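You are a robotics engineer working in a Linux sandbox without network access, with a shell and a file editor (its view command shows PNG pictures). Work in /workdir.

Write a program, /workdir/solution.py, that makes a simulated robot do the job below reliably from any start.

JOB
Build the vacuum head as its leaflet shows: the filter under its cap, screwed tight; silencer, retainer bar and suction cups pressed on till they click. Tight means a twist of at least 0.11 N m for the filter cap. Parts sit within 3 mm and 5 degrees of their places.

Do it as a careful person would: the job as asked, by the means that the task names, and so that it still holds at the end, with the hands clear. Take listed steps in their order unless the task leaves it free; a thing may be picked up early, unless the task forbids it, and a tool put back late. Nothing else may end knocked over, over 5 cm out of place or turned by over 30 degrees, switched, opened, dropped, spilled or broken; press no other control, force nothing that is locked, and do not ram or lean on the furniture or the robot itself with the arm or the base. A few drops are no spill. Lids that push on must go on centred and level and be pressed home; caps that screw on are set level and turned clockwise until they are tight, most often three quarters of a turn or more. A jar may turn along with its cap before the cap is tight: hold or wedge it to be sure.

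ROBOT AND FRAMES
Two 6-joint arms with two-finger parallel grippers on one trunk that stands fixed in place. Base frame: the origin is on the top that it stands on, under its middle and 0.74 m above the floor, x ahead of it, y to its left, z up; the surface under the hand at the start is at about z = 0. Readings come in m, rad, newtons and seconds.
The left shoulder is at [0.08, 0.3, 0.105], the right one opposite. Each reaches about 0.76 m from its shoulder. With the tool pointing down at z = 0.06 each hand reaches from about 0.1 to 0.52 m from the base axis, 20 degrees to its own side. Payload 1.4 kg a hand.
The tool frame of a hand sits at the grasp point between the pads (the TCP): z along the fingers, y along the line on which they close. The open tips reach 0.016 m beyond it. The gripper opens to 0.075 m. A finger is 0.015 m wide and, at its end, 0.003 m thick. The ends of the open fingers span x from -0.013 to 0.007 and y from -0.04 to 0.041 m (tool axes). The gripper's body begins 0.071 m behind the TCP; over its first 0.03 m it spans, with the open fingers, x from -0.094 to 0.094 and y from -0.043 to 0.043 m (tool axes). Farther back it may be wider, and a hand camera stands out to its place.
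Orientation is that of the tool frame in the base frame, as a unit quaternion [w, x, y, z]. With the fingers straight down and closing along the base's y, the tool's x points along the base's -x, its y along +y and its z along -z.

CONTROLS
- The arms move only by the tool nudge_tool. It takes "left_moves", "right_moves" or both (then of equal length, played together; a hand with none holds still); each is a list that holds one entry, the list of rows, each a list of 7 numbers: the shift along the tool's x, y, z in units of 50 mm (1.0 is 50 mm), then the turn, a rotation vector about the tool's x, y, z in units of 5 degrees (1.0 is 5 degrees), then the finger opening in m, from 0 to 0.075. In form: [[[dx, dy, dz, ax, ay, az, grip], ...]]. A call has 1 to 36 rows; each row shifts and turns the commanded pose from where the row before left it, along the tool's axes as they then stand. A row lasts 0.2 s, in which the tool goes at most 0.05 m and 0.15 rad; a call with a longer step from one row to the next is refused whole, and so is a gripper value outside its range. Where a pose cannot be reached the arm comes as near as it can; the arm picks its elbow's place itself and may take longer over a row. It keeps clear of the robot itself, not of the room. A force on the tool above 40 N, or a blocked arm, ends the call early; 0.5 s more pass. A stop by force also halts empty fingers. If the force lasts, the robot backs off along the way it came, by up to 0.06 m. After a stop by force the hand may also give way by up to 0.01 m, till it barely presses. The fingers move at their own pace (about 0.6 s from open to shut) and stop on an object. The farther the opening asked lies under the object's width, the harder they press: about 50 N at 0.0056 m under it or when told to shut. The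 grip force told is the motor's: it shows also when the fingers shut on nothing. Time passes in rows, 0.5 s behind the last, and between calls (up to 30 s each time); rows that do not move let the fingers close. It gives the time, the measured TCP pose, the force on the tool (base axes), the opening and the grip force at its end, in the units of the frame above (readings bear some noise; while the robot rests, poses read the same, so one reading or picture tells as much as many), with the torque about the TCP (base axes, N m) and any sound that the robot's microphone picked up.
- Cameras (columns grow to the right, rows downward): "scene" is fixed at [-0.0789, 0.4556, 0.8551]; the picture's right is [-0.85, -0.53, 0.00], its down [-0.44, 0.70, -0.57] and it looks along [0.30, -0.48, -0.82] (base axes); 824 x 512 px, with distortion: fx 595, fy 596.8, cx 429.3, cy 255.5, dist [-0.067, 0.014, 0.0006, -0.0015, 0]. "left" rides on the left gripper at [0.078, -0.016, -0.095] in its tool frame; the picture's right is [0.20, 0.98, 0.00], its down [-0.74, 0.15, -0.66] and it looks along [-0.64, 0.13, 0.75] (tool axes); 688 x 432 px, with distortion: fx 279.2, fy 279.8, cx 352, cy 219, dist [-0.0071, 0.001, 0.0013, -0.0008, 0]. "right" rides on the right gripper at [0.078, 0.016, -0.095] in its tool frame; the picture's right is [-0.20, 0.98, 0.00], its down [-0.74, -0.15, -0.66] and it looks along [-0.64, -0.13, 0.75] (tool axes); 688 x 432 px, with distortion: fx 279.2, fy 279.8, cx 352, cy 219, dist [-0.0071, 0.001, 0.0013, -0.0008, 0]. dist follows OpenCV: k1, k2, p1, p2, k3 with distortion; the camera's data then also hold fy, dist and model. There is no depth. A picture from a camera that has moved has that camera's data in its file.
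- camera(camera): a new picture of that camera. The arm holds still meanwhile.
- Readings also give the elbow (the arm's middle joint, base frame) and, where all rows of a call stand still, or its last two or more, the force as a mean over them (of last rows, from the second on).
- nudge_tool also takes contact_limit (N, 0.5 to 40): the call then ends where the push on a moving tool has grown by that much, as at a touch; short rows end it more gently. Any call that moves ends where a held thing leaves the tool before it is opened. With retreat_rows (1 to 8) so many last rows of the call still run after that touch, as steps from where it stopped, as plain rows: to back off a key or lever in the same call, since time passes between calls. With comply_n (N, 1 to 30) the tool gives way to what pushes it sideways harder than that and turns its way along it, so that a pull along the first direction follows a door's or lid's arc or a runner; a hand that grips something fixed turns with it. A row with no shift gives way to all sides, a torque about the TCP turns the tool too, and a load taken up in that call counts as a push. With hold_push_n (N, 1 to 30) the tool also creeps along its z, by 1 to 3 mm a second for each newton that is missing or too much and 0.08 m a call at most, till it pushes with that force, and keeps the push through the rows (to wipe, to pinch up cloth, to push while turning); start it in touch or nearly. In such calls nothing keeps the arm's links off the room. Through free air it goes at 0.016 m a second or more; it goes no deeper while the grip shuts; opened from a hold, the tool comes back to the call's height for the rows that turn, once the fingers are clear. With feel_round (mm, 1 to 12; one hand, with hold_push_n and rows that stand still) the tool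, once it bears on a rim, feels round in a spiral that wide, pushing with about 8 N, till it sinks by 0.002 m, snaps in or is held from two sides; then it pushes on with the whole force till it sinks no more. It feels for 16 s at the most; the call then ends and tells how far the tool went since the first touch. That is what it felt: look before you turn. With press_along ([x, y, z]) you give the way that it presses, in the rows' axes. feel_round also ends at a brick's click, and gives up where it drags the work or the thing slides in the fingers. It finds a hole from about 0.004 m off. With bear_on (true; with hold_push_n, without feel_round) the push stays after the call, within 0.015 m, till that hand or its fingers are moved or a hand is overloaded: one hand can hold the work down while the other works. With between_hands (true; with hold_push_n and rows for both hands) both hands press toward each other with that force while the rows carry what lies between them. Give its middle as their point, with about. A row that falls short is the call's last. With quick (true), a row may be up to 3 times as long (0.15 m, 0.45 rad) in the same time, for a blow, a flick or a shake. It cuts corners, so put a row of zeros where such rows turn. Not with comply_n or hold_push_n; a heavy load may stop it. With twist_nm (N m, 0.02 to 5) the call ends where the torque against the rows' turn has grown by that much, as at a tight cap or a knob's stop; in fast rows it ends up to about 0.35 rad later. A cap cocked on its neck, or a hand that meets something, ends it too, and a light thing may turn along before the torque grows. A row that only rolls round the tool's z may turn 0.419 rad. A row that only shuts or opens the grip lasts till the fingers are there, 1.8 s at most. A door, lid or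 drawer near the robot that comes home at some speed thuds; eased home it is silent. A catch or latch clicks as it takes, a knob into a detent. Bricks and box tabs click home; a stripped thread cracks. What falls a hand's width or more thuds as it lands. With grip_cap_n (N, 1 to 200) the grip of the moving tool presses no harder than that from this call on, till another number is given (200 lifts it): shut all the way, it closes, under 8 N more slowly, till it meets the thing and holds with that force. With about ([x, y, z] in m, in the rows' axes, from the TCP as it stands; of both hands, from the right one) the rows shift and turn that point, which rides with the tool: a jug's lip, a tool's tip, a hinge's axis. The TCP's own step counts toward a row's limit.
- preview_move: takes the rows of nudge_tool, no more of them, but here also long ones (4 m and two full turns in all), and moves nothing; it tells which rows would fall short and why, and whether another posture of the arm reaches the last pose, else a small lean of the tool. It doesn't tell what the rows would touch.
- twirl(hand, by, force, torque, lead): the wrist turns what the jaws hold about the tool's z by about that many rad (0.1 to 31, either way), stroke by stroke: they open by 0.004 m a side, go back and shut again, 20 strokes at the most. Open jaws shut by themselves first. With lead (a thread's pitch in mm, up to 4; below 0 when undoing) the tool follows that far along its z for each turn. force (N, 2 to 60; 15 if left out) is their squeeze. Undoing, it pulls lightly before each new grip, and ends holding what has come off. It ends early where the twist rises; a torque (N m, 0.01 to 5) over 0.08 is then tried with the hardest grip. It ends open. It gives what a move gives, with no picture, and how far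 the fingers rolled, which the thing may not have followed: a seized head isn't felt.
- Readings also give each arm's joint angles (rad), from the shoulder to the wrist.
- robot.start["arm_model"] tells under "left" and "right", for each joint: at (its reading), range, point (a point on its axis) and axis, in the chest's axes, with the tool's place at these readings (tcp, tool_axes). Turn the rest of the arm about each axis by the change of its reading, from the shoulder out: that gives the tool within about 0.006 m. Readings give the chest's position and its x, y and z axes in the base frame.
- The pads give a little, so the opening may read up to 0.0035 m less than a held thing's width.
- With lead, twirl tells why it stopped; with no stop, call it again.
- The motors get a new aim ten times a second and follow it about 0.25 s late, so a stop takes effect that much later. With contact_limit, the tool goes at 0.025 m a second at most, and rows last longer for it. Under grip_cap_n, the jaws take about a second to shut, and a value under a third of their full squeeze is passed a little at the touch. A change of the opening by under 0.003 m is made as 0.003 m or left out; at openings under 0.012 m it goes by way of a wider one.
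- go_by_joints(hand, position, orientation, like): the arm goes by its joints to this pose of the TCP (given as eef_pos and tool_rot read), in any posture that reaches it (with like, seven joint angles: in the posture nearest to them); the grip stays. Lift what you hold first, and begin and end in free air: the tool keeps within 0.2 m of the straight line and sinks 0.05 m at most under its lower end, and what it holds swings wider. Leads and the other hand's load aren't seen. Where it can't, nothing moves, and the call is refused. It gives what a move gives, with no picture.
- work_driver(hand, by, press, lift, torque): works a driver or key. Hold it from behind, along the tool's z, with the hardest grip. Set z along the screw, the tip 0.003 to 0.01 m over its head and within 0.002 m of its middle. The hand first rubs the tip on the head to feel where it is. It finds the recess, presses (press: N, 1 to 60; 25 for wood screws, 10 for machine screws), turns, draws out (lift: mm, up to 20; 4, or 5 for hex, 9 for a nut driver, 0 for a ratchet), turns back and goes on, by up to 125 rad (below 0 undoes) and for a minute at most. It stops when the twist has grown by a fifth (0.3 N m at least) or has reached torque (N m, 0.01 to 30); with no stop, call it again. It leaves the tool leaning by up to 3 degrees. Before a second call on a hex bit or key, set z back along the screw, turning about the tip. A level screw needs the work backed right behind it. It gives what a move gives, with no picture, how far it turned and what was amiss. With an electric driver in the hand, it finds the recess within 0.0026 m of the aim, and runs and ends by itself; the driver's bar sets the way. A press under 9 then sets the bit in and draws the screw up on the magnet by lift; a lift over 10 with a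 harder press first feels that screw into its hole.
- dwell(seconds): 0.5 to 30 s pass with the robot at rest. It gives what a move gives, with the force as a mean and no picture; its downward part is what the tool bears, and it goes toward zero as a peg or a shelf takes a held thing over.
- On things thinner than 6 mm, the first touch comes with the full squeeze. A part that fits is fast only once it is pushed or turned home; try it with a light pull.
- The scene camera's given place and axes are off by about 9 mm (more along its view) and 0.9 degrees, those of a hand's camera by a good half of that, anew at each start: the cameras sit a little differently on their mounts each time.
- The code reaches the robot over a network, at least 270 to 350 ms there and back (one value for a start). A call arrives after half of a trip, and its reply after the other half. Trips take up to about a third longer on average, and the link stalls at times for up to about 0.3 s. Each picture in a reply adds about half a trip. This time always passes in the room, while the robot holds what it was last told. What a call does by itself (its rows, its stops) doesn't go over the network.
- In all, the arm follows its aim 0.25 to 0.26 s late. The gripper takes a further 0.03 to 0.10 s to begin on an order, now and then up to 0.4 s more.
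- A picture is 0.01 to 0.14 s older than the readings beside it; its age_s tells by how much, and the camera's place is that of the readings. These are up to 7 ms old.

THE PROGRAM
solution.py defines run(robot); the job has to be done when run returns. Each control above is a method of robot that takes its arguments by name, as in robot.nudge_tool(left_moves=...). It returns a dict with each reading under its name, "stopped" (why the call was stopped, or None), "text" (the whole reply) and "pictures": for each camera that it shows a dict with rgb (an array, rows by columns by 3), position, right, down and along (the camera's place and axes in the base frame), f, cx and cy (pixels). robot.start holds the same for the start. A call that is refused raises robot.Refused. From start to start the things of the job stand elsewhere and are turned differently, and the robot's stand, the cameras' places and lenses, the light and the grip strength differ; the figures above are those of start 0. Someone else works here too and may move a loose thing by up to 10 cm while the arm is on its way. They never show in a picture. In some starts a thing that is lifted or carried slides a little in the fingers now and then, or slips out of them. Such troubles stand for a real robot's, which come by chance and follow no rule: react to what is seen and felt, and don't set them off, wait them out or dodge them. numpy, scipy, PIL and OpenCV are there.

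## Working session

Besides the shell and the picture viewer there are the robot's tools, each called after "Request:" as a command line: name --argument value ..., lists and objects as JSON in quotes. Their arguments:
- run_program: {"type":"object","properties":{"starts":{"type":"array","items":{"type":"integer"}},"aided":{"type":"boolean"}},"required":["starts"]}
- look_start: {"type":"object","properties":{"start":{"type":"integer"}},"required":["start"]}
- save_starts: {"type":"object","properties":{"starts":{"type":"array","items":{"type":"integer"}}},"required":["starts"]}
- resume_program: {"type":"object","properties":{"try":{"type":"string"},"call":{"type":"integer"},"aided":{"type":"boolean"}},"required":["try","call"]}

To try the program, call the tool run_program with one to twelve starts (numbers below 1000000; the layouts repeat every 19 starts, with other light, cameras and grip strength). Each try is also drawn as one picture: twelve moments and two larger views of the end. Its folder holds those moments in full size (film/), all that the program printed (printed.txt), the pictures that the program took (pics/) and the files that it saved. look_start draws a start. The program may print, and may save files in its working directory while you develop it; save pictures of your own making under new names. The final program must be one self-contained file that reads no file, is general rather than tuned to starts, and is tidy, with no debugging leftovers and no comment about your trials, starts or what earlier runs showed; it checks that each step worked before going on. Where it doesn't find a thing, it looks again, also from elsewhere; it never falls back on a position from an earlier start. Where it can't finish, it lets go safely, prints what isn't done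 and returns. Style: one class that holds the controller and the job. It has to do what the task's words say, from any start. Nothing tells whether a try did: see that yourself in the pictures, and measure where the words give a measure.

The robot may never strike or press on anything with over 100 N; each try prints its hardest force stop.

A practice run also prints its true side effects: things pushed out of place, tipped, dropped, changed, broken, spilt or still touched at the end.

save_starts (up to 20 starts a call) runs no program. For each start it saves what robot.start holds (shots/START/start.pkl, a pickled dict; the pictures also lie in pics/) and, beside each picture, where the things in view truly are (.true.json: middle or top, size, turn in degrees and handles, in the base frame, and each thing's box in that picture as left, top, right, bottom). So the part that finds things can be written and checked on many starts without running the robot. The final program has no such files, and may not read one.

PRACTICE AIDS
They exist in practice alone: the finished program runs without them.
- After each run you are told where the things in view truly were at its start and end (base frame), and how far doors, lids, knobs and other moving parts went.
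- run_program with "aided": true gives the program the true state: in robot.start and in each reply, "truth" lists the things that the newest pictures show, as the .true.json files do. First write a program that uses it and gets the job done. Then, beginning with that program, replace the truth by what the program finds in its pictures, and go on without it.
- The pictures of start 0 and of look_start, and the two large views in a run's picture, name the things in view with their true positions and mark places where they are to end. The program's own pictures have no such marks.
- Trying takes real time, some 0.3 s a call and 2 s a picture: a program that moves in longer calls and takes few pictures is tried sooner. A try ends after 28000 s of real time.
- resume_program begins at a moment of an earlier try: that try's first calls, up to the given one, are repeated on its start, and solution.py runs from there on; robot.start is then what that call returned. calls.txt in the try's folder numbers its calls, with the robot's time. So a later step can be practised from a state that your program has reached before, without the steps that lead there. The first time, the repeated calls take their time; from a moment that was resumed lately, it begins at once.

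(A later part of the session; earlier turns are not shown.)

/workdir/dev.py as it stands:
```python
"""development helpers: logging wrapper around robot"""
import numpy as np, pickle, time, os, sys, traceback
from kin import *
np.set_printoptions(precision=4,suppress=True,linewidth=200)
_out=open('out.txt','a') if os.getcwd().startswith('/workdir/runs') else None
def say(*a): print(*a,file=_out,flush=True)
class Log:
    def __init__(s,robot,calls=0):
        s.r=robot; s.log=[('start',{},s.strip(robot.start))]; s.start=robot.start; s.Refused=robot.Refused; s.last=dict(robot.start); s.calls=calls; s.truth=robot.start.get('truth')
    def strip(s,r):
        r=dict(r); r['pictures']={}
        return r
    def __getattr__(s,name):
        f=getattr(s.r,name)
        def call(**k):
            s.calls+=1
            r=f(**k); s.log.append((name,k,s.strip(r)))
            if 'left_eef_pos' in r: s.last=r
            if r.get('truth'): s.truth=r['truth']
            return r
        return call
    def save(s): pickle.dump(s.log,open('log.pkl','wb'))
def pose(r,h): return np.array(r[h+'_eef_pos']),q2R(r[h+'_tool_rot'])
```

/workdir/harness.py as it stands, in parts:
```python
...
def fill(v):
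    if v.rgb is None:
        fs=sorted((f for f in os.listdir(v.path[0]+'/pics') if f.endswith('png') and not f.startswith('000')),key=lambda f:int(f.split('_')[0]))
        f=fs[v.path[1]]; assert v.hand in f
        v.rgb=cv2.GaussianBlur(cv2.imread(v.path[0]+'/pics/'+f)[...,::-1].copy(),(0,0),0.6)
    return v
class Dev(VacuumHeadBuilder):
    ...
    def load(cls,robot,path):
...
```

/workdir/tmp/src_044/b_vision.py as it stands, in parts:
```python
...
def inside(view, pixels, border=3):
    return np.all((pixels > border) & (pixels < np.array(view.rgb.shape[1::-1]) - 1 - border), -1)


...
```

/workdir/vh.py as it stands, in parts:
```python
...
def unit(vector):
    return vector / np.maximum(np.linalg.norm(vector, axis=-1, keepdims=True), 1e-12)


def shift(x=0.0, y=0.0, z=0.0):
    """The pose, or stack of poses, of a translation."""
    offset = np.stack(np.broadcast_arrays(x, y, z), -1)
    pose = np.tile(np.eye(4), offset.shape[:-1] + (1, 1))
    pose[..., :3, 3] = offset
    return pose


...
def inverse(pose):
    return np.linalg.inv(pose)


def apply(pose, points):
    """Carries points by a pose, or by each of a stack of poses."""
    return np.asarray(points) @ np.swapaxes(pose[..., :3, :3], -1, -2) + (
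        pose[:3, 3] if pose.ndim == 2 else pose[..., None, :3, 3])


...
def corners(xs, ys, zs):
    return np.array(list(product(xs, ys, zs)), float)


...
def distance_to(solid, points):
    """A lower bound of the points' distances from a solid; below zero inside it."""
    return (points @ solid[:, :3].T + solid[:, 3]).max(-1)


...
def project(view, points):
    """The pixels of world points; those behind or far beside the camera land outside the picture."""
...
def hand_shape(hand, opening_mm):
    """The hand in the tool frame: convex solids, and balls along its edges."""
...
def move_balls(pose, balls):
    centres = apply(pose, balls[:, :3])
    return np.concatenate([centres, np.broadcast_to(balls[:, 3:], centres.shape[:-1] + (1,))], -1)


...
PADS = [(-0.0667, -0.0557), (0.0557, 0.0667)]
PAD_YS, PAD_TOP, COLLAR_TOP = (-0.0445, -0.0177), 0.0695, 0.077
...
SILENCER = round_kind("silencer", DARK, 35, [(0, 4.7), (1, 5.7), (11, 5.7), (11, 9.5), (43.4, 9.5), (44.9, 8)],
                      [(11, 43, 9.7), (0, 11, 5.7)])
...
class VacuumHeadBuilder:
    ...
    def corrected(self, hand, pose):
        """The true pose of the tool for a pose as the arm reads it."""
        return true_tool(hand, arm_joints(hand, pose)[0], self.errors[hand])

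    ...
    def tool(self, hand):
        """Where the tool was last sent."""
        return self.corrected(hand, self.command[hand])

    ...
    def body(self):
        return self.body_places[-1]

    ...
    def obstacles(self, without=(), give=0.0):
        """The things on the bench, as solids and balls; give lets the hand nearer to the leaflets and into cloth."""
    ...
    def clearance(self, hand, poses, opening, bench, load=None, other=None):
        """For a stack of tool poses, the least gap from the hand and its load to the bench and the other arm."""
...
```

```bash
cd /workdir && ls runs/044_start279/ runs/044_start279/film; cat src/c_hand.py src/d_body.py
```

```text
runs/044_start279/:
calls.txt
end.pkl
film
film.png
log.pkl
out.txt
pics
printed.txt
s0.pkl
s1.pkl
s10.pkl
s11.pkl
s2.pkl
s3.pkl
s4.pkl
s5.pkl
s6.pkl
s7.pkl
s8.pkl
s9.pkl
solution.py

runs/044_start279/film:
00_0s.png
01_54s.png
02_120s.png
03_176s.png
04_320s.png
05_510s.png
06_784s.png
07_1021s.png
08_1262s.png
09_1473s.png
10_1813s.png
11_2160s.png

# ---------------------------------------------------------------- hand

FULL_OPENING = 0.075
MOUNT = {"left": to_pose([0.078, -0.0163, -0.0945, -0.5995, -0.4879, 1.3045]),
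         "right": to_pose([0.078, 0.0163, -0.0945, -0.514, -0.6327, 1.6896])}
FINGER_BACK = MM * np.array([(6.3, 3.3, 11.4), (6.3, 5.3, 0.5), (6.5, 7.9, -13.7), (6.5, 14.7, -29.8),
                             (6.7, 19.3, -41.4), (6.3, 22.8, -48.6)])
FINGER_SLOPE = MM * np.array([(2.1, 0.1, 15.7), (-5, 0.1, 15.5), (-17.3, 0.1, 1.6), (-26.2, 0.7, -8.2),
                              (-39, 1.5, -22.7), (-51, 2.3, -36.1)])
FINGER_SECTIONS = MM * np.array([(-5, 3, 2.5, 16), (-9, 6.5, 3.5, 11), (-31, 6.5, 8, -14), (-76, 6.5, 25, -60),
                                 (-90, 6.5, 25, -76)])  # least x, greatest x, thickness, z
FINGERTIP = 0.016


def finger_outline(opening):
    edges = []
    for side, (line, outward) in product((1, -1), ((FINGER_BACK, 1), (FINGER_SLOPE, -1))):
        line = (line + [0, opening / 2, 0]) * [1, side, 1]
        for start, end in zip(line, line[1:]):
            edge = (np.linspace(start, end, 11)[1::2], np.tile(unit(end - start), (5, 1)),
                    np.tile([0, side * outward, 0.3], (5, 1)))
            edges.append((edge, DARK, 0))
    return edge_model(edges)


def beads(start, end, radius, spacing):
    """A row of balls (x, y, z, radius) from start to end."""
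    count = int(np.linalg.norm(np.subtract(end, start)) / spacing) + 2
    return np.c_[np.linspace(start, end, count), np.full(count, radius)]


@lru_cache(maxsize=None)
def hand_shape(hand, opening_mm):
    """The hand in the tool frame: convex solids, and balls along its edges."""
    solids, balls = [], []
    for side in (1, -1):
        rings = [corners([low, high], [opening_mm * MM / 2, opening_mm * MM / 2 + thick], [z]) * [1, side, 1]
                 for low, high, thick, z in FINGER_SECTIONS]
        for first, second, spacing in zip(rings, rings[1:], (0.01, 0.007, 0.016, 0.02)):
            balls += [beads(a, b, 0.0, spacing)[:-1] for a, b in zip(first, second)]
        balls += [beads(rings[-1][k], rings[-1][k + 2], 0.0, 0.025) for k in (0, 1)]
        solids += [hull(np.vstack(rings[:3])), hull(np.vstack(rings[2:]))]
    palm = corners([-0.094, 0.007], [-0.048, 0.048], [-0.105, -0.071])
    solids += [hull(palm), hull(prism(0.036, -0.2, -0.1, x=-0.044))]
    balls += [beads(palm[k], palm[k + step], 0.0, 0.025) for k, step in ((1, 2), (5, 2), (0, 2), (4, 2))]
    balls += [beads((-0.044, 0, -0.125), (-0.044, 0, -0.17), 0.036, 0.03)]
    camera = MOUNT[hand][:3, 3] - 0.008 * MOUNT[hand][:3, 2]
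    return Record(solids=solids, edges=np.vstack(balls),
                  camera=np.vstack([[*camera, 0.019], beads(camera, (-0.02, 0, -0.13), 0.009, 0.018)[1:]]))


def move_balls(pose, balls):
    centres = apply(pose, balls[:, :3])
    return np.concatenate([centres, np.broadcast_to(balls[:, 3:], centres.shape[:-1] + (1,))], -1)


def link_balls(hand, joints):
    """Balls that cover the arm's links, for (stacks of) joint angles."""
    shoulder, elbow, end, _, _ = arm_frames(hand, joints)
    return np.concatenate([move_balls(shoulder, beads((0, 0, 0.1), (0, 0, UPPER_ARM), 0.05, 0.06)),
                           move_balls(elbow, beads((0, 0, 0.05), (0, 0, FOREARM), 0.045, 0.06)),
                           move_balls(end, np.array([[0, 0, WRIST, 0.04], [-0.05, 0, WRIST, 0.04]]))], -2)


def ball_gap(first, second):
    """The least gap between each of a stack of ball sets and one other set."""
    squares = ((first[..., :3] ** 2).sum(-1)[..., None] + (second[:, :3] ** 2).sum(-1)
               - 2 * first[..., :3] @ second[:, :3].T)
    return (np.sqrt(np.maximum(squares, 0)) - first[..., 3:] - second[:, 3]).min((-1, -2))


def solid_gap(balls, solids):
    """The least gap between each of a stack of ball sets and the solids."""
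    return np.min([(distance_to(solid, balls[..., :3]) - balls[..., 3]).min(-1) for solid in solids], 0)


def hand_gaps(first, second, poses):
    """The gaps between the fingers, and between the rest, of two hands with the second at poses in the first."""
    fingers, bodies = [], [ball_gap(move_balls(poses, second.camera), first.camera)]
    for fixed, moved, carry in ((first, second, poses), (second, first, inverse(poses))):
        edges = move_balls(carry, moved.edges)
        fingers.append(solid_gap(edges, fixed.solids[:4]))
        bodies += [solid_gap(edges, fixed.solids[4:]), solid_gap(move_balls(carry, moved.camera), fixed.solids)]
    return np.c_[np.min(fingers, 0), np.min(bodies, 0)]


def hand_pose(point, heading, pitch):
    """The tool at a point, its fingers leaning by pitch from straight down toward the compass heading."""
    return shift(*point) @ turn("z", heading) @ turn("y", np.pi - pitch)


def row_size(start, end, stride):
    """The step between two poses, as a share of what one row may cover."""
    step = to_step(inverse(start) @ end)
    return max(np.linalg.norm(step[:3]) / stride, np.linalg.norm(step[3:]) / min(0.135, 6 * stride))


BASES = [hull(np.vstack(points) + [0.06, 0.3 * side, 0]) for side in (1, -1)
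         for points in (corners([-0.042, 0.042], [-0.105, 0.105], [-0.01, 0.022]), prism(0.055, 0, 0.15))]
BASES.append(hull(prism(0.06, -0.01, 0.3)))
FIXTURES = np.vstack([beads((0.06, 0.3, 0.03), (0.06, 0.3, 0.12), 0.062, 0.04),
                      beads((0.06, -0.3, 0.03), (0.06, -0.3, 0.12), 0.062, 0.04),
                      beads((0, 0, 0), (0, 0, 0.06), 0.052, 0.015), beads((0, 0, 0.08), (0, 0, 0.3), 0.04, 0.03)])


# ---------------------------------------------------------------- body and boards

TOP = 0.065
STEM_HOLES = [(x * MM, -0.031) for x in (-42, -14, 14, 42)]
SILENCER_HOLE, COLLAR = (0.040, 0.031), (-0.036, 0.031)
PADS = [(-0.0667, -0.0557), (0.0557, 0.0667)]
PAD_YS, PAD_TOP, COLLAR_TOP = (-0.0445, -0.0177), 0.0695, 0.077
BODY_SOLIDS = [hull(corners([-0.085, 0.085], [-0.07, 0.07], [-0.01, 0.012])),
               hull(corners([-0.07, 0.07], [-0.055, 0.055], [0, TOP])), hull(prism(0.0127, 0.06, COLLAR_TOP, *COLLAR)),
               *[hull(corners(xs, PAD_YS, [0.06, PAD_TOP])) for xs in PADS]]
BLOCK = (-0.0702, 0.0702), (-0.0552, 0.0552)
BODY_CORES = [hull(corners([-0.0695, 0.0695], [-0.0545, 0.0545], [0.027, 0.0645])),
              hull(prism(0.0115, 0.06, 0.0765, *COLLAR)),
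              *[hull(corners(np.add(xs, [MM, -MM]), np.add(PAD_YS, [MM, -MM]), [0.06, 0.069])) for xs in PADS]]
BODY_SIDES = edge_model([(box_edge(*BLOCK, TOP, 0.004), ANY, 1), (box_edge(*BLOCK, 0.0255, 0.007), BRIGHT, 1),
                         (upright_edges(*BLOCK, np.arange(0.03, 0.063, 0.004)), ANY, 0),
                         (box_edge((-0.085, 0.085), (-0.07, 0.07), 0.0108, 0.006), DARK, -1),
                         *[(box_edge(xs, PAD_YS, PAD_TOP, 0.004), DARK, -1) for xs in PADS]], BODY_CORES)
BODY_TOP = edge_model([(box_edge(*BLOCK, TOP, 0.004), ANY, -1),
                       *[(circle_edge(*hole, TOP, 0.0052, 14), DARK, 0) for hole in STEM_HOLES],
                       (circle_edge(*SILENCER_HOLE, TOP, 0.0061, 16), DARK, 0),
                       (circle_edge(*COLLAR, COLLAR_TOP, 0.00925, 20), DARK, 0),
                       *[(box_edge(xs, PAD_YS, TOP, 0.004), DARK, 1) for xs in PADS]], BODY_CORES)
BODY_COLLAR = moved_outline(round_outline(np.array([(TOP, 0.01265), (COLLAR_TOP, 0.01265)]), BRASS), shift(*COLLAR))


def body_outline(eye):
    """The body's edges; those on its top count only if it isn't seen edge-on."""
    pieces = [BODY_SIDES, BODY_COLLAR] + [BODY_TOP] * bool(unit(eye - TOP * UP)[2] > 0.14)
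    return stacked(piece(eye) for piece in pieces)


CELL = 0.002
GRID = np.stack(np.meshgrid(np.arange(0.04, 0.58, CELL), np.arange(-0.62, 0.62, CELL), indexing="ij"), -1)


def level_picture(view, height):
    """The view laid out on the grid at that height, and where on it the view sees well."""
    points = np.dstack([GRID, np.full(GRID.shape[:2], height)])
    pixels = project(view, points)
    eye = view.pose[:3, 3]
    coarse = points[::2, ::2]
    covered = hidden(coarse.reshape(-1, 3), eye, view.blockers).reshape(coarse.shape[:2]).astype(np.uint8)
    covered = cv2.resize(cv2.dilate(covered, np.ones((3, 3))), GRID.shape[1::-1], interpolation=cv2.INTER_NEAREST)
    return sample(view.rgb, pixels), inside(view, pixels) & (covered == 0) & (unit(eye - points)[..., 2] > 0.3)


def best_placements(score_at, angles, count):
    """The best level poses for a score map that depends on the angle, each well apart from the better ones."""
    peaks = []
    for angle in angles:
        scores = score_at(angle)
        cell = np.unravel_index(scores.argmax(), scores.shape)
        peaks.append((scores[cell], shift(*GRID[cell]) @ turn("z", angle)))
    chosen = []
    for _, pose in sorted(peaks, key=lambda peak: -peak[0]):
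        if all(np.linalg.norm(to_step(inverse(other) @ pose) * [1, 1, 1, 0, 0, 0.1]) > 0.015 for other in chosen):
            chosen.append(pose)
    return chosen[:count]


def gathered(image, spots, angle):
    """For each cell, the sum of the image at the spots turned by the angle round it."""
    offsets = np.rint(np.asarray(spots) @ turn("z", angle)[:2, :2].T / CELL).astype(int)
    return sum(np.roll(image, -offset, (0, 1)) for offset in offsets)


def body_guesses(view):
    """Level poses at which the pattern of the body's top shows in a view."""
    rgb, seen = level_picture(view, TOP + 0.003)
    if not seen.any():
        return []
    logs = np.log(rgb + 12)
    light = logs.mean(2)
    spots = np.clip(cv2.morphologyEx(light, cv2.MORPH_BLACKHAT, np.ones((11, 11))) / 0.5, 0, 1) * seen
    plain = cv2.blur(np.where(seen, 0.3 - spots - (light < np.median(light[seen]) - 0.3), 0), (3, 3))
    spots = cv2.blur(cv2.dilate(spots, np.ones((3, 3))), (3, 3))
    colour = logs @ BRASS
    brass = cv2.blur(np.clip((colour - np.median(colour[seen])) / 0.3, 0, 1) * seen, (9, 9))
    marks = STEM_HOLES + [SILENCER_HOLE] + [(np.mean(xs), y) for xs in PADS for y in (-0.039, -0.023)]
    blank = [(x, y) for x in (-0.045, -0.015, 0.015, 0.045) for y in (-0.012, 0.006)] + [(0, 0.03), (0.015, 0.04)]
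    return best_placements(lambda angle: gathered(spots, marks, angle) + gathered(plain, blank, angle)
                           + 4 * gathered(brass, [COLLAR], angle), np.arange(0, 360, 4) * DEG, 4)
```

```bash
cd /workdir && export OMP_NUM_THREADS=1 OPENBLAS_NUM_THREADS=1; cat v.py; sed -n 1,200p src/m_ctrl.py
```

```text
"""v.py RUN/pkl first last [cols scale]: montage of shots by call number, with the body outline"""
from harness import *
b=Dev.load(None,sys.argv[1]); lo,hi=int(sys.argv[2]),int(sys.argv[3]); cols=int(sys.argv[4]) if len(sys.argv)>4 else 3; sc=float(sys.argv[5]) if len(sys.argv)>5 else 0.72
ims=[]
for v in b.shots:
    if lo<=v.call<=hi:
        fill(v); im=v.rgb
        if len(sys.argv)>6: im=overlay(v,body_outline,b.body)
        im=cv2.resize(im[::-1,::-1],None,fx=sc,fy=sc,interpolation=cv2.INTER_AREA); cv2.putText(im,'%d %s %s'%(v.call,v.hand,getattr(v,'anchored','')),(5,15),0,0.5,(255,0,0)); ims.append(im)
sheet(ims,cols,'tmp/m.png',1.3)

# ---------------------------------------------------------------- the controller and the job

SURVEY = [(0.33, 0.27, 0.15, 0, 3), (0.29, 0.40, 0.17, 50, 10), (0.26, 0.20, 0.17, 90, -10), (0.32, 0.0, 0.17, 70, -10),
          (0.26, 0.04, 0.17, 70, -10), (0.26, 0.08, 0.17, -90, 10), (0.32, 0.16, 0.17, -130, -10),
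          (0.29, 0.28, 0.17, -130, -10), (0.29, 0.36, 0.14, -50, -10), (0.35, 0.44, 0.17, -90, -10),
          (0.23, 0.44, 0.17, -90, -10)]  # x, y, z, heading, pitch
SURVEY_BEHIND = [(0.2, 0.52, 0.15, 165, -10), (0.14, 0.54, 0.17, -170, -5), (0.09, 0.56, 0.15, 170, -10),
                 (0.3, 0.54, 0.15, 70, 0), (0.24, 0.13, 0.15, -160, -10), (0.22, 0.04, 0.17, 180, 0)]
SEARCH_SHIFTS = [(0, 0, 0), (0, 0, 0.02), (0, 0, TOP),  # on the table, on the shirts, on the body
                 (-0.14, 0.12, 0), (-0.14, -0.12, 0)]  # in the near corners
CIRCLING = [(15, 0, -90, 0.08), (35, 25, -45, 0.09), (55, 0, 0, 0.1), (35, -25, 45, 0.09), (15, 0, 90, 0.08),
            (20, 0, 0, 0.07), (45, 30, 0, 0.1), (45, -30, 0, 0.1)]  # pitch, swing, roll, distance

JOINT_SWEEP = np.array([2.5, 2.5, 2.5, 1.5, 1.2, 1])  # how much each joint moves the hand about
STAND_OFF = 0.04
PICK_ROOM, RELEASE_ROOM = 0.012, 0.007
HOVER = 0.004
NEAREST_LEAFLETS = np.array([[-0.85, 0.0, 0.53, 0.357]])  # the hands stay short of this till they have seen them
CAP_TWIST = 0.25  # N m as read, which leaves well over 0.11 after the joints' friction
ATTEMPTS = 14


def shortfall(text):
    """By how many metres a reply says that the arm falls short of a row."""
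    return max(map(float, re.findall(r"short by ([\d.]+) m", text)), default=0.0)


def crooked(pose):
    """Whether a part leans too much to be left so."""
    return angle_between(pose[:3, 2], UP) > 3.5 * DEG


def wobbles(views):
    """How unsure the place of each view's camera is."""
    return [0.0002 if view.anchored else 0.001 for view in views]


class VacuumHeadBuilder:
    """Drives both arms, keeps a model of the bench up to date and builds the vacuum head."""

    def __init__(self, robot):
        self.robot = robot
        self.reading = robot.start
        self.random = np.random.default_rng(0)
        self.command = {hand: self.read_pose(hand) for hand in SIDE}
        self.grip = dict.fromkeys(SIDE, FULL_OPENING)
        self.squeeze = dict.fromkeys(SIDE)
        self.held = dict.fromkeys(SIDE)
        self.mount = dict(MOUNT)
        self.errors = {hand: np.zeros(len(ARM_ERROR_SPREAD)) for hand in SIDE}
        self.setbacks = 0
        self.outdated = True
        self.views, self.sightings, self.body_places = [], [], []
        self.leaflets = NEAREST_LEAFLETS
        self.barred = {hand: [] for hand in SIDE}
        self.boards, self.cloth, self.parts, self.blanks = [], [], [], []

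    # ------------------------------------------------------------ state of the arms

    def read_pose(self, hand):
        pose = shift(*self.reading[hand + "_eef_pos"])
        pose[:3, :3] = Rotation.from_quat(np.roll(self.reading[hand + "_tool_rot"], -1)).as_matrix()
        return pose

    def opening(self, hand):
        return self.reading[hand + "_gripper_width"]

    def force(self, hand):
        return np.array(self.reading.get(hand + "_mean force", self.reading[hand + "_ft_force"]), float)

    def corrected(self, hand, pose):
        """The true pose of the tool for a pose as the arm reads it."""
        return true_tool(hand, arm_joints(hand, pose)[0], self.errors[hand])

    def as_read(self, hand, pose):
        """The pose that the arm reads when the tool truly has this one."""
        read = pose
        for _ in range(4):
            read = read @ inverse(self.corrected(hand, read)) @ pose
        return read

    def tool(self, hand):
        """Where the tool was last sent."""
        return self.corrected(hand, self.command[hand])

    def felt_tool(self, hand):
        """Where the tool has got to by the readings."""
        return self.corrected(hand, self.read_pose(hand))

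    def slack(self, hand, poses):
        """How far the joints stay inside their ranges at true poses; less than nothing near barred poses."""
        near = poses @ inverse(self.corrected(hand, poses)) @ poses
        slack = np.minimum(arm_joints(hand, near)[1], arm_joints(hand, poses)[1] + 0.15)
        for pose in self.barred[hand]:
            slack = np.where(np.linalg.norm((poses - pose) * [1, 1, 1, 25], axis=(-2, -1)) < 0.8, -1.0, slack)
        return slack

    @property
    def body(self):
        return self.body_places[-1]

    @property
    def in_hand(self):
        return self.held["left"] or self.held["right"]

    # ------------------------------------------------------------ keeping clear

    @property
    def leeway(self):
        """How far a hand that holds a part may seem to overlap its surroundings; grows when a step keeps failing."""
        return MM * np.clip(self.setbacks - 1, 0, 3)

    def part_pose(self, part):
        if part.hand:
            return self.tool(part.hand) @ part.pose
        return self.body @ part.pose if part.mounted else part.pose

    def obstacles(self, without=(), give=0.0):
        """The things on the bench, as solids and balls; give lets the hand nearer to the leaflets and into cloth."""
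        solids = [np.array([[0.0, 0.0, 1.0, 0.0]]), self.leaflets + [0, 0, 0, min(give, 0.005) - 0.003],
                  *[solid + [0, 0, 0, give] for solid in self.cloth]]
        balls = [FIXTURES]
        if self.body_places:
            solids += [placed(self.body, solid) for solid in BODY_SOLIDS]
        for board in self.boards:
            solids += [placed(board.pose, solid) for solid in board.kind.solids]
            balls.append(move_balls(board.pose, board.kind.balls))
        balls += [move_balls(self.part_pose(part), part.kind.balls) for part in self.parts
                  if not part.hand and not any(part is other for other in without)]
        return Record(solids=solids, balls=np.vstack(balls))

    def clearance(self, hand, poses, opening, bench, load=None, other=None):
        """For a stack of tool poses, the least gap from the hand and its load to the bench and the other arm."""
        shape = hand_shape(hand, round(opening / MM))
        rounded = shape.camera if load is None else np.vstack([shape.camera, load])
        gaps = []
        for chunk in np.array_split(poses, len(poses) // 100 + 1):
            edges, balls = move_balls(chunk, shape.edges), move_balls(chunk, rounded)
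            links = link_balls(hand, arm_joints(hand, chunk)[0])
            found = [solid_gap(np.concatenate([edges, balls, links], 1), bench.solids), ball_gap(balls, bench.balls),
                     solid_gap(move_balls(inverse(chunk), bench.balls), shape.solids)]
            if other is not None:
                found += [ball_gap(np.concatenate([balls, links], 1), other) - 0.012,
                          solid_gap(move_balls(inverse(chunk), other), shape.solids) - 0.012]
            gaps.append(np.min(found, 0))
        return np.concatenate(gaps)

    def load_balls(self, hand):
        part = self.held[hand]
        return None if part is None else move_balls(part.pose, part.kind.balls)

    def other_balls(self, hand, tools=None):
        """Balls round the other arm and its load, where it is or with its tool at each of these poses."""
        other, balls = OTHER[hand], []
        shape, load = hand_shape(other, round(self.opening(other) / MM)), self.load_balls(other)
        carried = np.vstack([shape.edges, shape.camera] + ([] if load is None else [load]))
        for tool in [self.tool(other)] if tools is None else tools:
            balls += [move_balls(tool, carried), link_balls(other, arm_joints(other, tool)[0])]
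        return np.vstack(balls)

    def routes(self, hand, goal, cramped):
        """Yields free ways to the goal by up to two stops, as stacks of tool poses, the short and low ones first.

        A way gets clear of things as it leaves either end; out of a cramped place it may take longer over that.
        """
        bench, load, other = self.obstacles(), self.load_balls(hand), self.other_balls(hand)
        ends = np.array([self.tool(hand), goal])
        stops, end_slack = arm_joints(hand, ends)[0], self.slack(hand, ends)
        end_gaps = self.clearance(hand, ends, self.opening(hand), bench, load, other)
        least, widening = end_gaps - 0.002, np.full(2, 0.06)
        if cramped and end_gaps[0] < 0.025:
            least[0], widening[0] = min(least[0], 0.007), 0.015

        def free(joints):
            poses = arm_frames(hand, joints)[-1]
            away = np.abs(joints[:, None] - stops[:2]).max(2)
            needed = np.minimum((least + widening * away).min(1), 0.018)
            return ((self.clearance(hand, poses, self.opening(hand), bench, load, other) >= needed)
                    & (self.slack(hand, poses) > np.minimum(end_slack[0] + away[:, 0], 0) - 0.015))

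        @lru_cache(None)
        def leg(first, second):
            count = int(np.abs((stops[second] - stops[first]) * JOINT_SWEEP).max() / 0.06) + 2
            joints = np.linspace(stops[first], stops[second], count)[1:]
            return joints if free(joints[::-4]).all() and free(joints).all() else None

        if end_gaps[1] < -0.008 or end_slack[1] < -0.015:
            return
        if leg(0, 1) is not None:
            yield arm_frames(hand, leg(0, 1))[-1]
        detours = self.detours(hand, *stops)
        stops = np.vstack([stops, detours[free(detours)]])
        heights = arm_frames(hand, stops)[-1][2:, 2, 3] * (4 if load is None else 25)
        lengths = np.linalg.norm((stops[:, None] - stops) * JOINT_SWEEP, axis=2)
        costs = lengths[0, 2:, None] + lengths[2:, 2:] + lengths[2:, 1] + np.maximum(heights[:, None], heights)
        pairs = (pair for pair in (np.c_[np.unravel_index(costs.argsort(None), costs.shape)] + 2).tolist()
                 if leg(0, pair[0]) is not None and leg(pair[1], 1) is not None)
        for rank, (first, second) in enumerate(pairs):
            if np.sqrt(rank).is_integer() and leg(first, second) is not None:
```

View /workdir/runs/044_start279/film/06_784s.png

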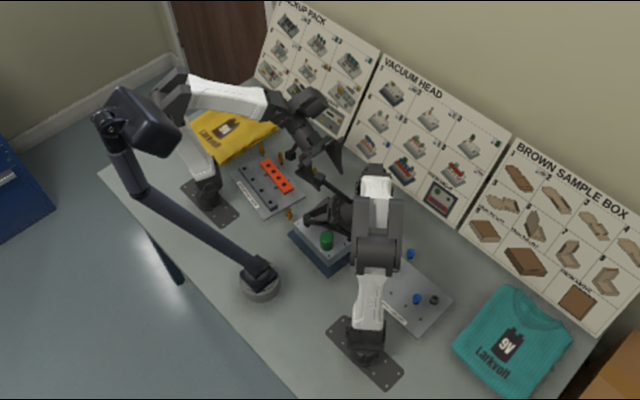

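```bash
cd /workdir && export OMP_NUM_THREADS=1 OPENBLAS_NUM_THREADS=1; cat > t83.py <<'E'
from harness import *
b=Dev.load(None,'044_start279/s3')
L=pickle.load(open('runs/044_start279/log.pkl','rb'))
def P(r,h):
    T=shift(*r[h+'_eef_pos']); T[:3,:3]=Rotation.from_quat(np.roll(r[h+'_tool_rot'],-1)).as_matrix(); return T
np.set_printoptions(precision=1,suppress=True)
print('body',b.body[:3,3]*1000,np.degrees(np.arctan2(b.body[1,0],b.body[0,0])))
for k in (333,334,336,338,340,343,344,376,377,404,405,450,478):
    n,a,r=L[k][:3]
    if 'right_ft_force' not in r: continue
    F=np.array(r['right_ft_force']);T=np.array(r['right_ft_torque']); tool=b.corrected('right',P(r,'right'))
    r0=np.cross(F,T)/(F@F); p=tool[:3,3]+r0
    print(k,'F',F,'T',T*10,'tool-frame pt',apply(inverse(tool),p)*1000,'dir',tool[:3,:3].T@unit(F)*10,'body-frame',apply(inverse(b.body),p)*1000,'dir',b.body[:3,:3].T@unit(F)*10, 'tcp',apply(inverse(b.body),tool[:3,3])*1000)
    bench=b.obstacles([p for p in b.parts if p.kind is SILENCER])
    shape=hand_shape('right',18); e=move_balls(tool,shape.edges)
    g=np.min([distance_to(s,e[:,:3])-e[:,3] for s in bench.solids],0); i=g.argmin()
    print('    clearance',b.clearance('right',tool[None],0.018,bench)*1000,'edge',g[i]*1000,shape.edges[i]*1000,apply(inverse(b.body),e[i,:3])*1000)
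print((inverse(b.body)@tool)[:3,:3]*10)
for x in b.boards: print(x.pose[:3,3]*1000)
E
python3 t83.py; python3 v.py 044_start279/s3 325 350 2 0.95
```

```text
body [198.2 -28.5   0. ] 85.70485587717545
333 F [ 1.1 -1.6  9.7] T [-9.6 -5.5  2.4] tool-frame pt [-90.  -25.4 -62.3] dir [ 5.7 -0.2 -8.2] body-frame [-60.9 -35.   78.3] dir [-1.5 -1.2  9.8] tcp [ 32.9  22.8 100.2]
    clearance [11.9] edge 11.924902038182166 [-94. -24. -71.   0.] [-66.3 -42.4  81.4]
334 F [ 2.6 -0.6 10. ] T [-11.3  -6.2   2.9] tool-frame pt [-99.8 -30.6 -73.4] dir [ 5.5  1.5 -8.2] body-frame [-75.2 -41.6  79. ] dir [-0.4 -2.5  9.7] tcp [ 32.8  22.9 100.4]
    clearance [12.] edge 11.98733330871253 [-94. -24. -71.   0.] [-66.4 -42.3  81.5]
336 F [ 0.4  1.2 18.3] T [-16.3  -8.9   2.8] tool-frame pt [-67.  -20.3 -74. ] dir [ 7.3  0.5 -6.8] body-frame [-52.8 -34.4 102.1] dir [ 0.7 -0.2 10. ] tcp [32.2 21.5 97.3]
    clearance [11.3] edge 11.300282430126526 [-94. -24. -71.   0.] [-67.5 -43.5  80.8]
338 F [-2.4  4.3 23.3] T [-20.5 -10.8   2.9] tool-frame pt [-53.1 -18.3 -79.4] dir [ 8.3  0.3 -5.6] body-frame [-48.  -31.5 114. ] dir [1.7 1.1 9.8] tcp [31.3 21.1 93.9]
    clearance [10.] edge 9.97023169384123 [-94. -24. -71.   0.] [-68.9 -43.6  79.5]
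340 F [-2.3  4.3 23.5] T [-14.4  -7.6   1.3] tool-frame pt [-37.9 -13.7 -54.6] dir [ 8.2  0.3 -5.7] body-frame [-24.9 -15.1 105.8] dir [1.7 1.1 9.8] tcp [30.7 21.2 92.1]
    clearance [9.9] edge 9.909487787823092 [-94. -24. -71.   0.] [-69.5 -44.   79.4]
343 F [ 3.9 -5.7 26.5] T [-28.7 -15.7   7. ] tool-frame pt [-99.2 -30.2 -60.9] dir [ 5.3 -0.4 -8.5] body-frame [-69.3 -34.   67.2] dir [-2.  -1.6  9.7] tcp [31.7 23.9 97.2]
    clearance [8.4] edge 8.398287925457312 [-94. -24. -71.   0.] [-67.6 -41.1  77.9]
344 F [ 4.7 -4.  23. ] T [-26.  -13.7   6.7] tool-frame pt [-102.3  -33.4  -64.9] dir [ 5.3  0.4 -8.5] body-frame [-74.8 -35.8  69.3] dir [-1.5 -2.1  9.7] tcp [32.1 23.3 99. ]
    clearance [9.9] edge 9.926526538674263 [-94. -24. -71.   0.] [-67.2 -41.6  79.4]
376 F [1.5 0.  7.5] T [-8.  -4.2  1.8] tool-frame pt [-87.8 -29.  -77.2] dir [ 6.2  1.6 -7.7] body-frame [-71.4 -39.1  90.1] dir [ 0.1 -2.   9.8] tcp [ 31.5  22.6 100.9]
    clearance [11.9] edge 11.896326315838756 [-94. -24. -71.   0.] [-67.6 -42.6  81.4]
377 F [ 2.3 -0.2  7.4] T [-8.2 -4.3  1.5] tool-frame pt [-93.  -29.9 -70.5] dir [ 5.4  2.2 -8.1] body-frame [-71.  -37.7  81.7] dir [-0.  -3.   9.5] tcp [ 31.5  22.6 100.9]
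    clearance [11.9] edge 11.896326315838756 [-94. -24. -71.   0.] [-67.6 -42.6  81.4]
404 F [ 1.5 -1.3  7.1] T [-7.  -3.4  1.2] tool-frame pt [-87.6 -30.8 -52.5] dir [ 5.   0.4 -8.6] body-frame [-58.2 -24.7  73.4] dir [-1.6 -2.2  9.6] tcp [33.2 23.8 99.6]
    clearance [12.3] edge 12.320641082681272 [-94. -24. -71.   0.] [-65.8 -42.   81.8]
405 F [ 1.1 -1.7  6.8] T [-7.  -4.   1.2] tool-frame pt [-97.3 -26.1 -53.4] dir [ 4.9 -0.3 -8.7] body-frame [-60.  -33.3  67.2] dir [-2.3 -1.7  9.6] tcp [33.2 23.8 99.6]
    clearance [12.3] edge 12.320641082681272 [-94. -24. -71.   0.] [-65.8 -42.   81.8]
450 F [ 1.2 -0.8 11.5] T [-13.3  -5.7   4.7] tool-frame pt [-90.6 -42.7 -78.7] dir [ 6.4  0.5 -7.7] body-frame [-82.5 -32.2  88.4] dir [-0.6 -1.1  9.9] tcp [ 31.8  22.5 101.5]
    clearance [11.6] edge 11.569929699563705 [-94. -24. -71.   0.] [-66.8 -43.1  81.1]
478 F [ 0.8 -0.7  6.9] T [-7.6 -3.5  0.8] tool-frame pt [-90.2 -34.6 -71.7] dir [ 6.1  0.4 -7.9] body-frame [-73.6 -33.1  84.4] dir [-0.9 -1.2  9.9] tcp [ 31.3  23.3 101. ]
    clearance [11.8] edge 11.832191845534219 [-94. -24. -71.   0.] [-67.6 -42.2  81.3]
[[ 4.8  7.1  5.2]
 [ 5.  -7.1  5. ]
 [ 7.2  0.2 -6.9]]
[203.1 228.2   0. ]
[ 231.5 -271.4    0. ]
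```

View /workdir/tmp/m.png

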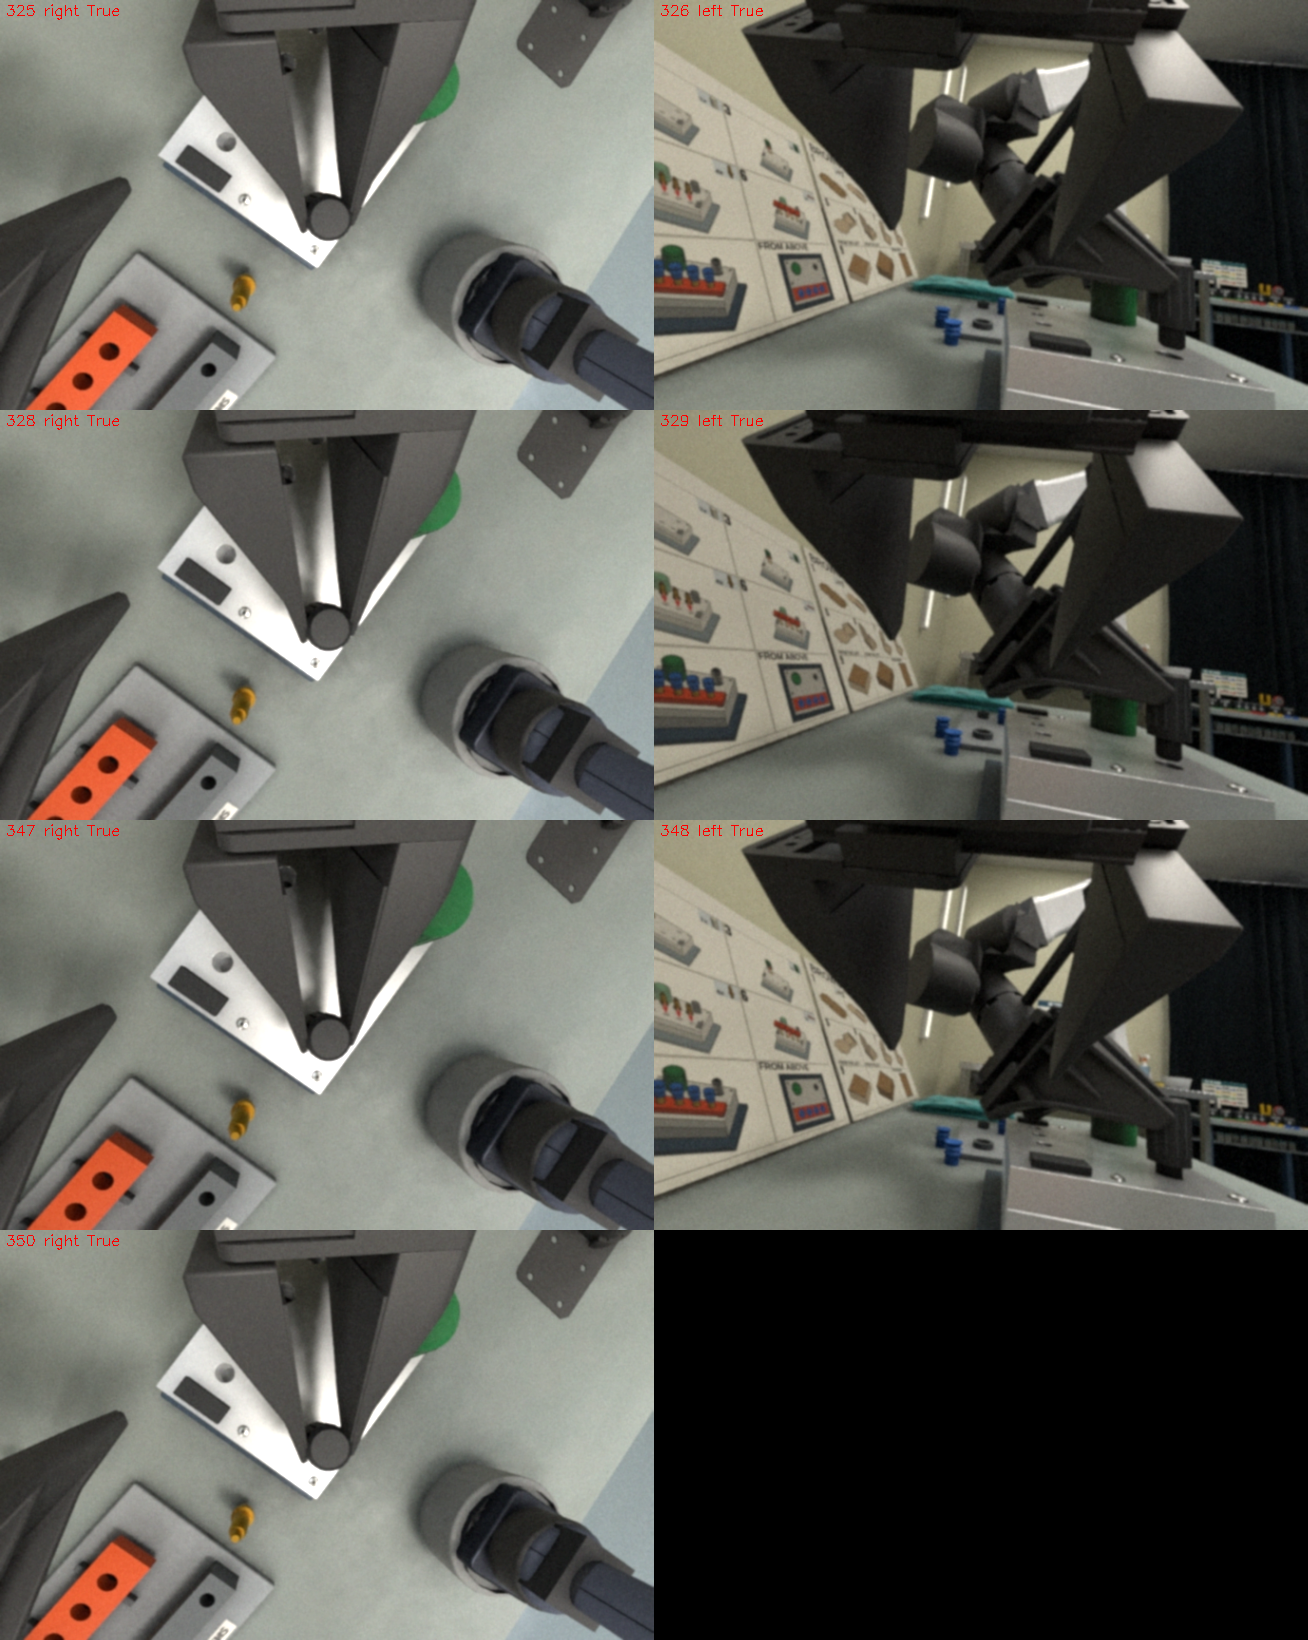

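```bash
cd /workdir && export OMP_NUM_THREADS=1 OPENBLAS_NUM_THREADS=1; cat > t84.py <<'E'
from harness import *
b=Dev.load(None,'044_start279/s3')
S={v.call:v for v in b.shots}
ims=[]
for c in (329,348):
    v=S[c]; fill(v); r=S[c-1]
    im=np.clip(255*(v.rgb/255.)**0.55,0,255).astype(np.uint8); Z=5
    big=cv2.resize(im,None,fx=Z,fy=Z,interpolation=cv2.INTER_CUBIC)
    e=move_balls(r.tool,hand_shape('right',18).edges)
    for p,l in zip(project(v,e[:,:3]),hand_shape('right',18).edges):
        cv2.circle(big,tuple(np.rint((p+0.5)*Z).astype(int)),3,(255,0,0) if l[1]>0 else (0,255,0),-1)
    for xs in PADS:
        for p in project(v,apply(b.body,corners(xs,PAD_YS,[PAD_TOP]))): cv2.circle(big,tuple(np.rint((p+0.5)*Z).astype(int)),3,(0,0,255),-1)
    big=big[::-1,::-1]
    ims.append(big[200*Z:370*Z,320*Z:590*Z].copy())
cv2.imwrite('tmp/m.png',np.vstack(ims)[...,::-1])
E
python3 t84.py
```

```text
(no output)
```

View /workdir/tmp/m.png

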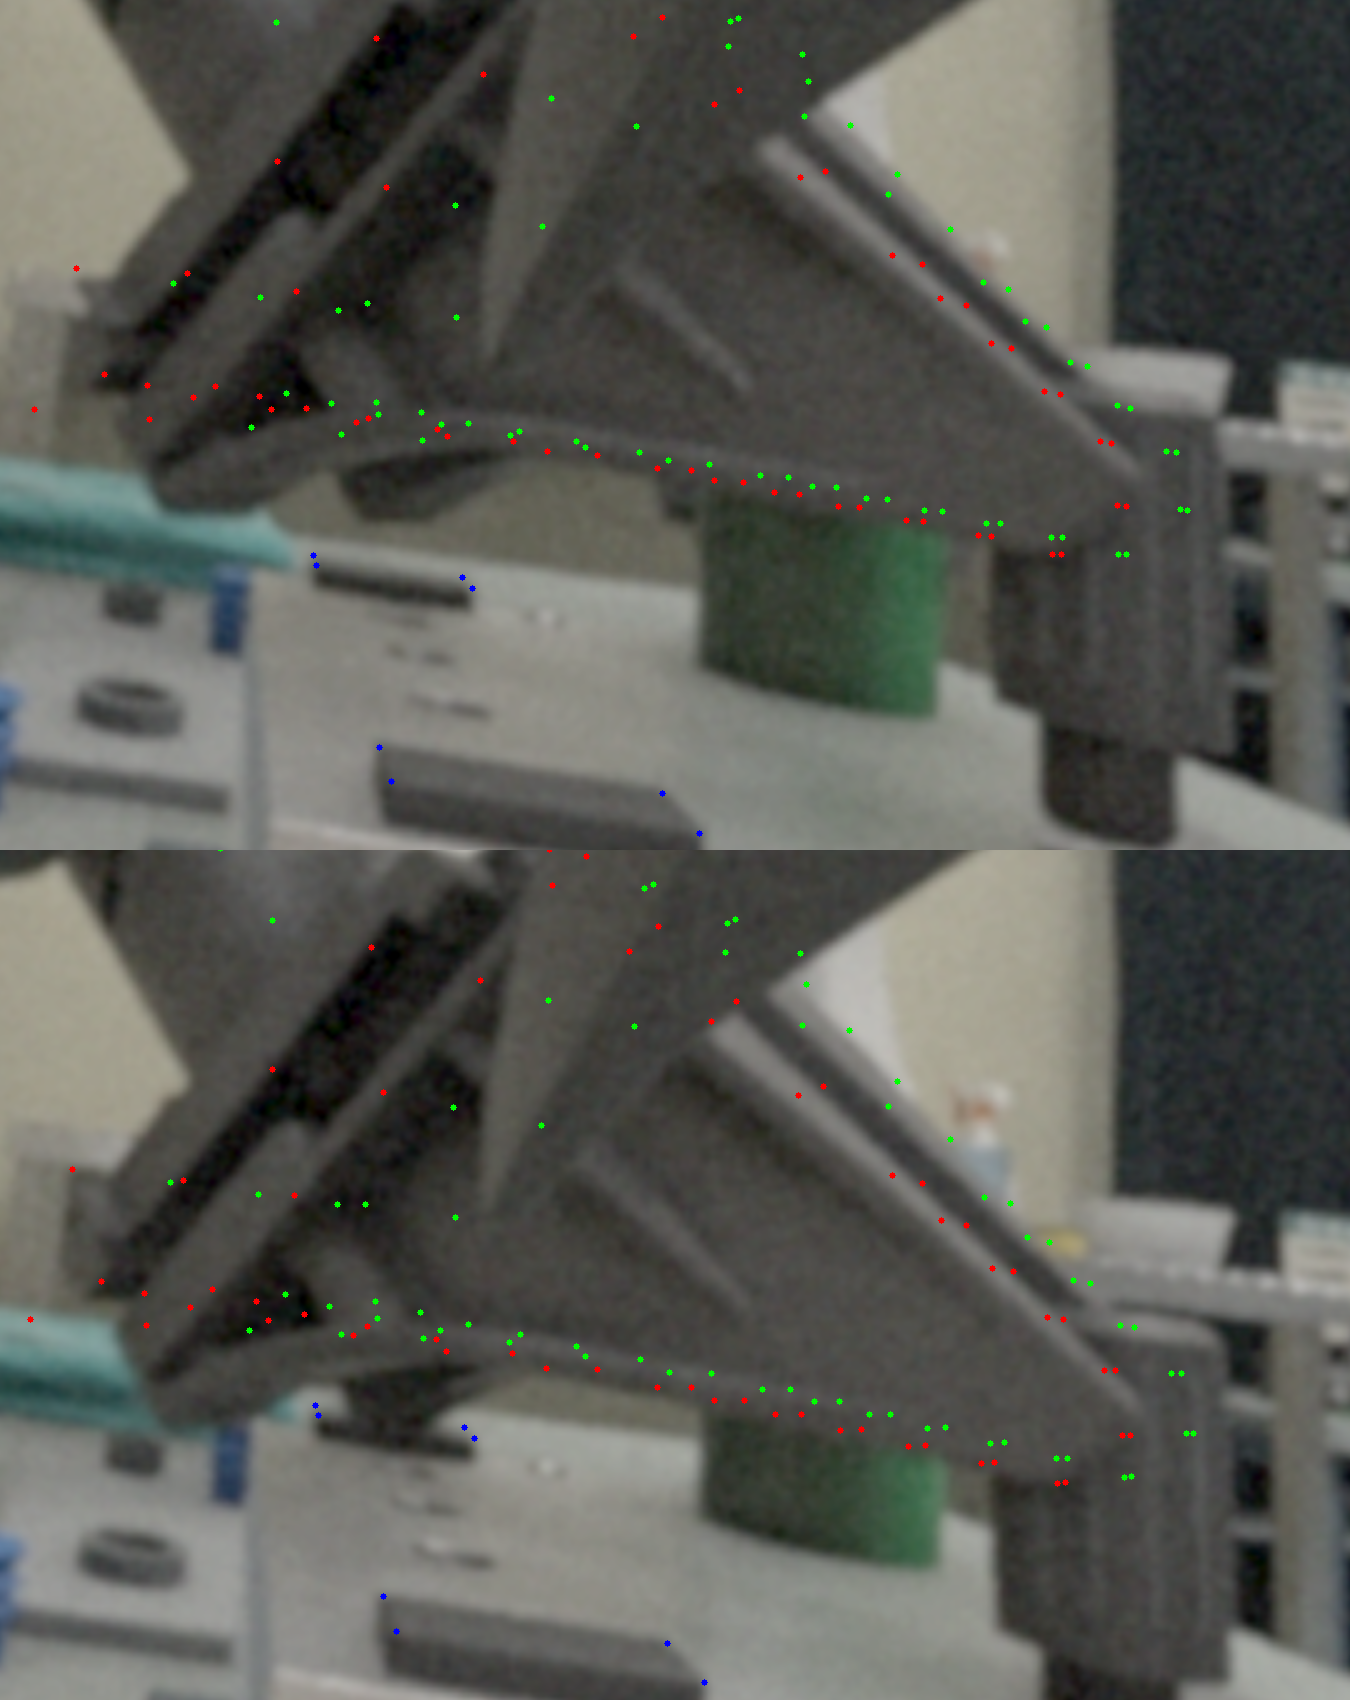

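```bash
cd /workdir && export OMP_NUM_THREADS=1 OPENBLAS_NUM_THREADS=1; grep -n "^def " src/a_geom.py src/b_vision.py harness.py | cut -c1-150; cat > t85.py <<'E'
from harness import *
import glob
# side views of the other hand, rectified on the near finger's outer plane
found=[]
for run in sorted(glob.glob('runs/044_start*')):
    b=Dev.load(None,run[5:]+'/end'); S={v.call:v for v in b.shots}
    for c,v in S.items():
        for o in (S.get(c-1),S.get(c+1)):
            if o is None or o.hand==v.hand or not getattr(v,'anchored',False) or not getattr(o,'anchored',False): continue
            eye=apply(inverse(o.tool),v.pose[:3,3]); heel=np.array([-0.085,0,-0.06]); d=eye-heel
            px=project(v,apply(o.tool,np.array([heel,[0,0,0],[-0.1,0,-0.1]])))
            if inside(v,px).all(): found.append((abs(unit(d)[1]),np.linalg.norm(d),run[5:],c,o.call,unit(d).round(2).tolist()))
found.sort(reverse=True); seen=set()
for f in found:
    k=(f[2],f[3]//25)
    if k not in seen and len(seen)<25: print(f)
    seen.add(k)
print()
seen=set()
for f in sorted(found,key=lambda f:f[0]):
    k=(f[2],f[3]//25)
    if k not in seen and len(seen)<12: print(f)
    seen.add(k)
E
python3 t85.py
```

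```text
src/a_geom.py:24:def require(condition, setback):
src/a_geom.py:30:def changed(record, **changes):
src/a_geom.py:37:def unit(vector):
src/a_geom.py:41:def shift(x=0.0, y=0.0, z=0.0):
src/a_geom.py:49:def turn(axis, angle):
src/a_geom.py:59:def to_pose(step):
src/a_geom.py:67:def to_step(pose):
src/a_geom.py:72:def inverse(pose):
src/a_geom.py:76:def apply(pose, points):
src/a_geom.py:82:def axis_pose(point, axis):
src/a_geom.py:91:def level(pose, height):
src/a_geom.py:96:def righted(pose, axis):
src/a_geom.py:102:def between(start, end, count):
src/a_geom.py:108:def angle_between(a, b):
src/a_geom.py:112:def hull(points):
src/a_geom.py:117:def corners(xs, ys, zs):
src/a_geom.py:121:def prism(radius, low, high, x=0.0, y=0.0):
src/a_geom.py:128:def placed(pose, solid):
src/a_geom.py:132:def distance_to(solid, points):
src/a_geom.py:137:def hidden(points, eye, solids):
src/a_geom.py:159:def arm_frames(hand, joints):
src/a_geom.py:170:def arm_joints(hand, tool):
src/a_geom.py:188:def true_tool(hand, joints, errors):
src/b_vision.py:10:def make_view(picture):
src/b_vision.py:21:def project(view, points):
src/b_vision.py:33:def inside(view, pixels, border=3):
src/b_vision.py:37:def sample(image, pixels, how=cv2.INTER_LINEAR):
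src/b_vision.py:43:def stacked(pieces):
src/b_vision.py:48:def circle_edge(x, y, z, radius, count):
src/b_vision.py:55:def box_edge(xs, ys, z, spacing):
src/b_vision.py:66:def upright_edges(xs, ys, zs):
src/b_vision.py:72:def edge_model(edges, solids=()):
src/b_vision.py:88:def meets_profile(profile, points, eye):
src/b_vision.py:102:def round_outline(profile, look, holes=(), bands=()):
src/b_vision.py:138:def slab_outline(xs, ys, height, look, holes):
src/b_vision.py:154:def moved_outline(outline, pose):
src/b_vision.py:164:def visible_outline(view, outline, pose):
src/b_vision.py:177:def contrast(inner, outer, looks):
src/b_vision.py:184:def find_edges(view, pixels, across, looks, reach):
src/b_vision.py:199:def fit_outline(views, outline, guess, spread, reaches, start=None, wobble=1e-5):
src/b_vision.py:236:def slide_onto_edges(view, outline, pose, reach):
harness.py:7:def fill(v):
harness.py:70:def crop(v,point,half=0.04,size=300):
harness.py:74:def sheet(ims,cols,path,gain=1.0):
harness.py:78:def overlay(v,outline,pose,im=None,reach=2):Traceback (most recent call last):
  File "/workdir/t85.py", line 12, in <module>
    if inside(v,px).all(): found.append((abs(unit(d)[1]),np.linalg.norm(d),run[5:],c,o.call,unit(d).round(2).tolist()))
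       ~~~~~~^^^^^^
  File "/workdir/vh.py", line 237, in inside
    return np.all((pixels > border) & (pixels < np.array(view.rgb.shape[1::-1]) - 1 - border), -1)
                                                         ^^^^^^^^^^^^^^
AttributeError: 'NoneType' object has no attribute 'shape'
```

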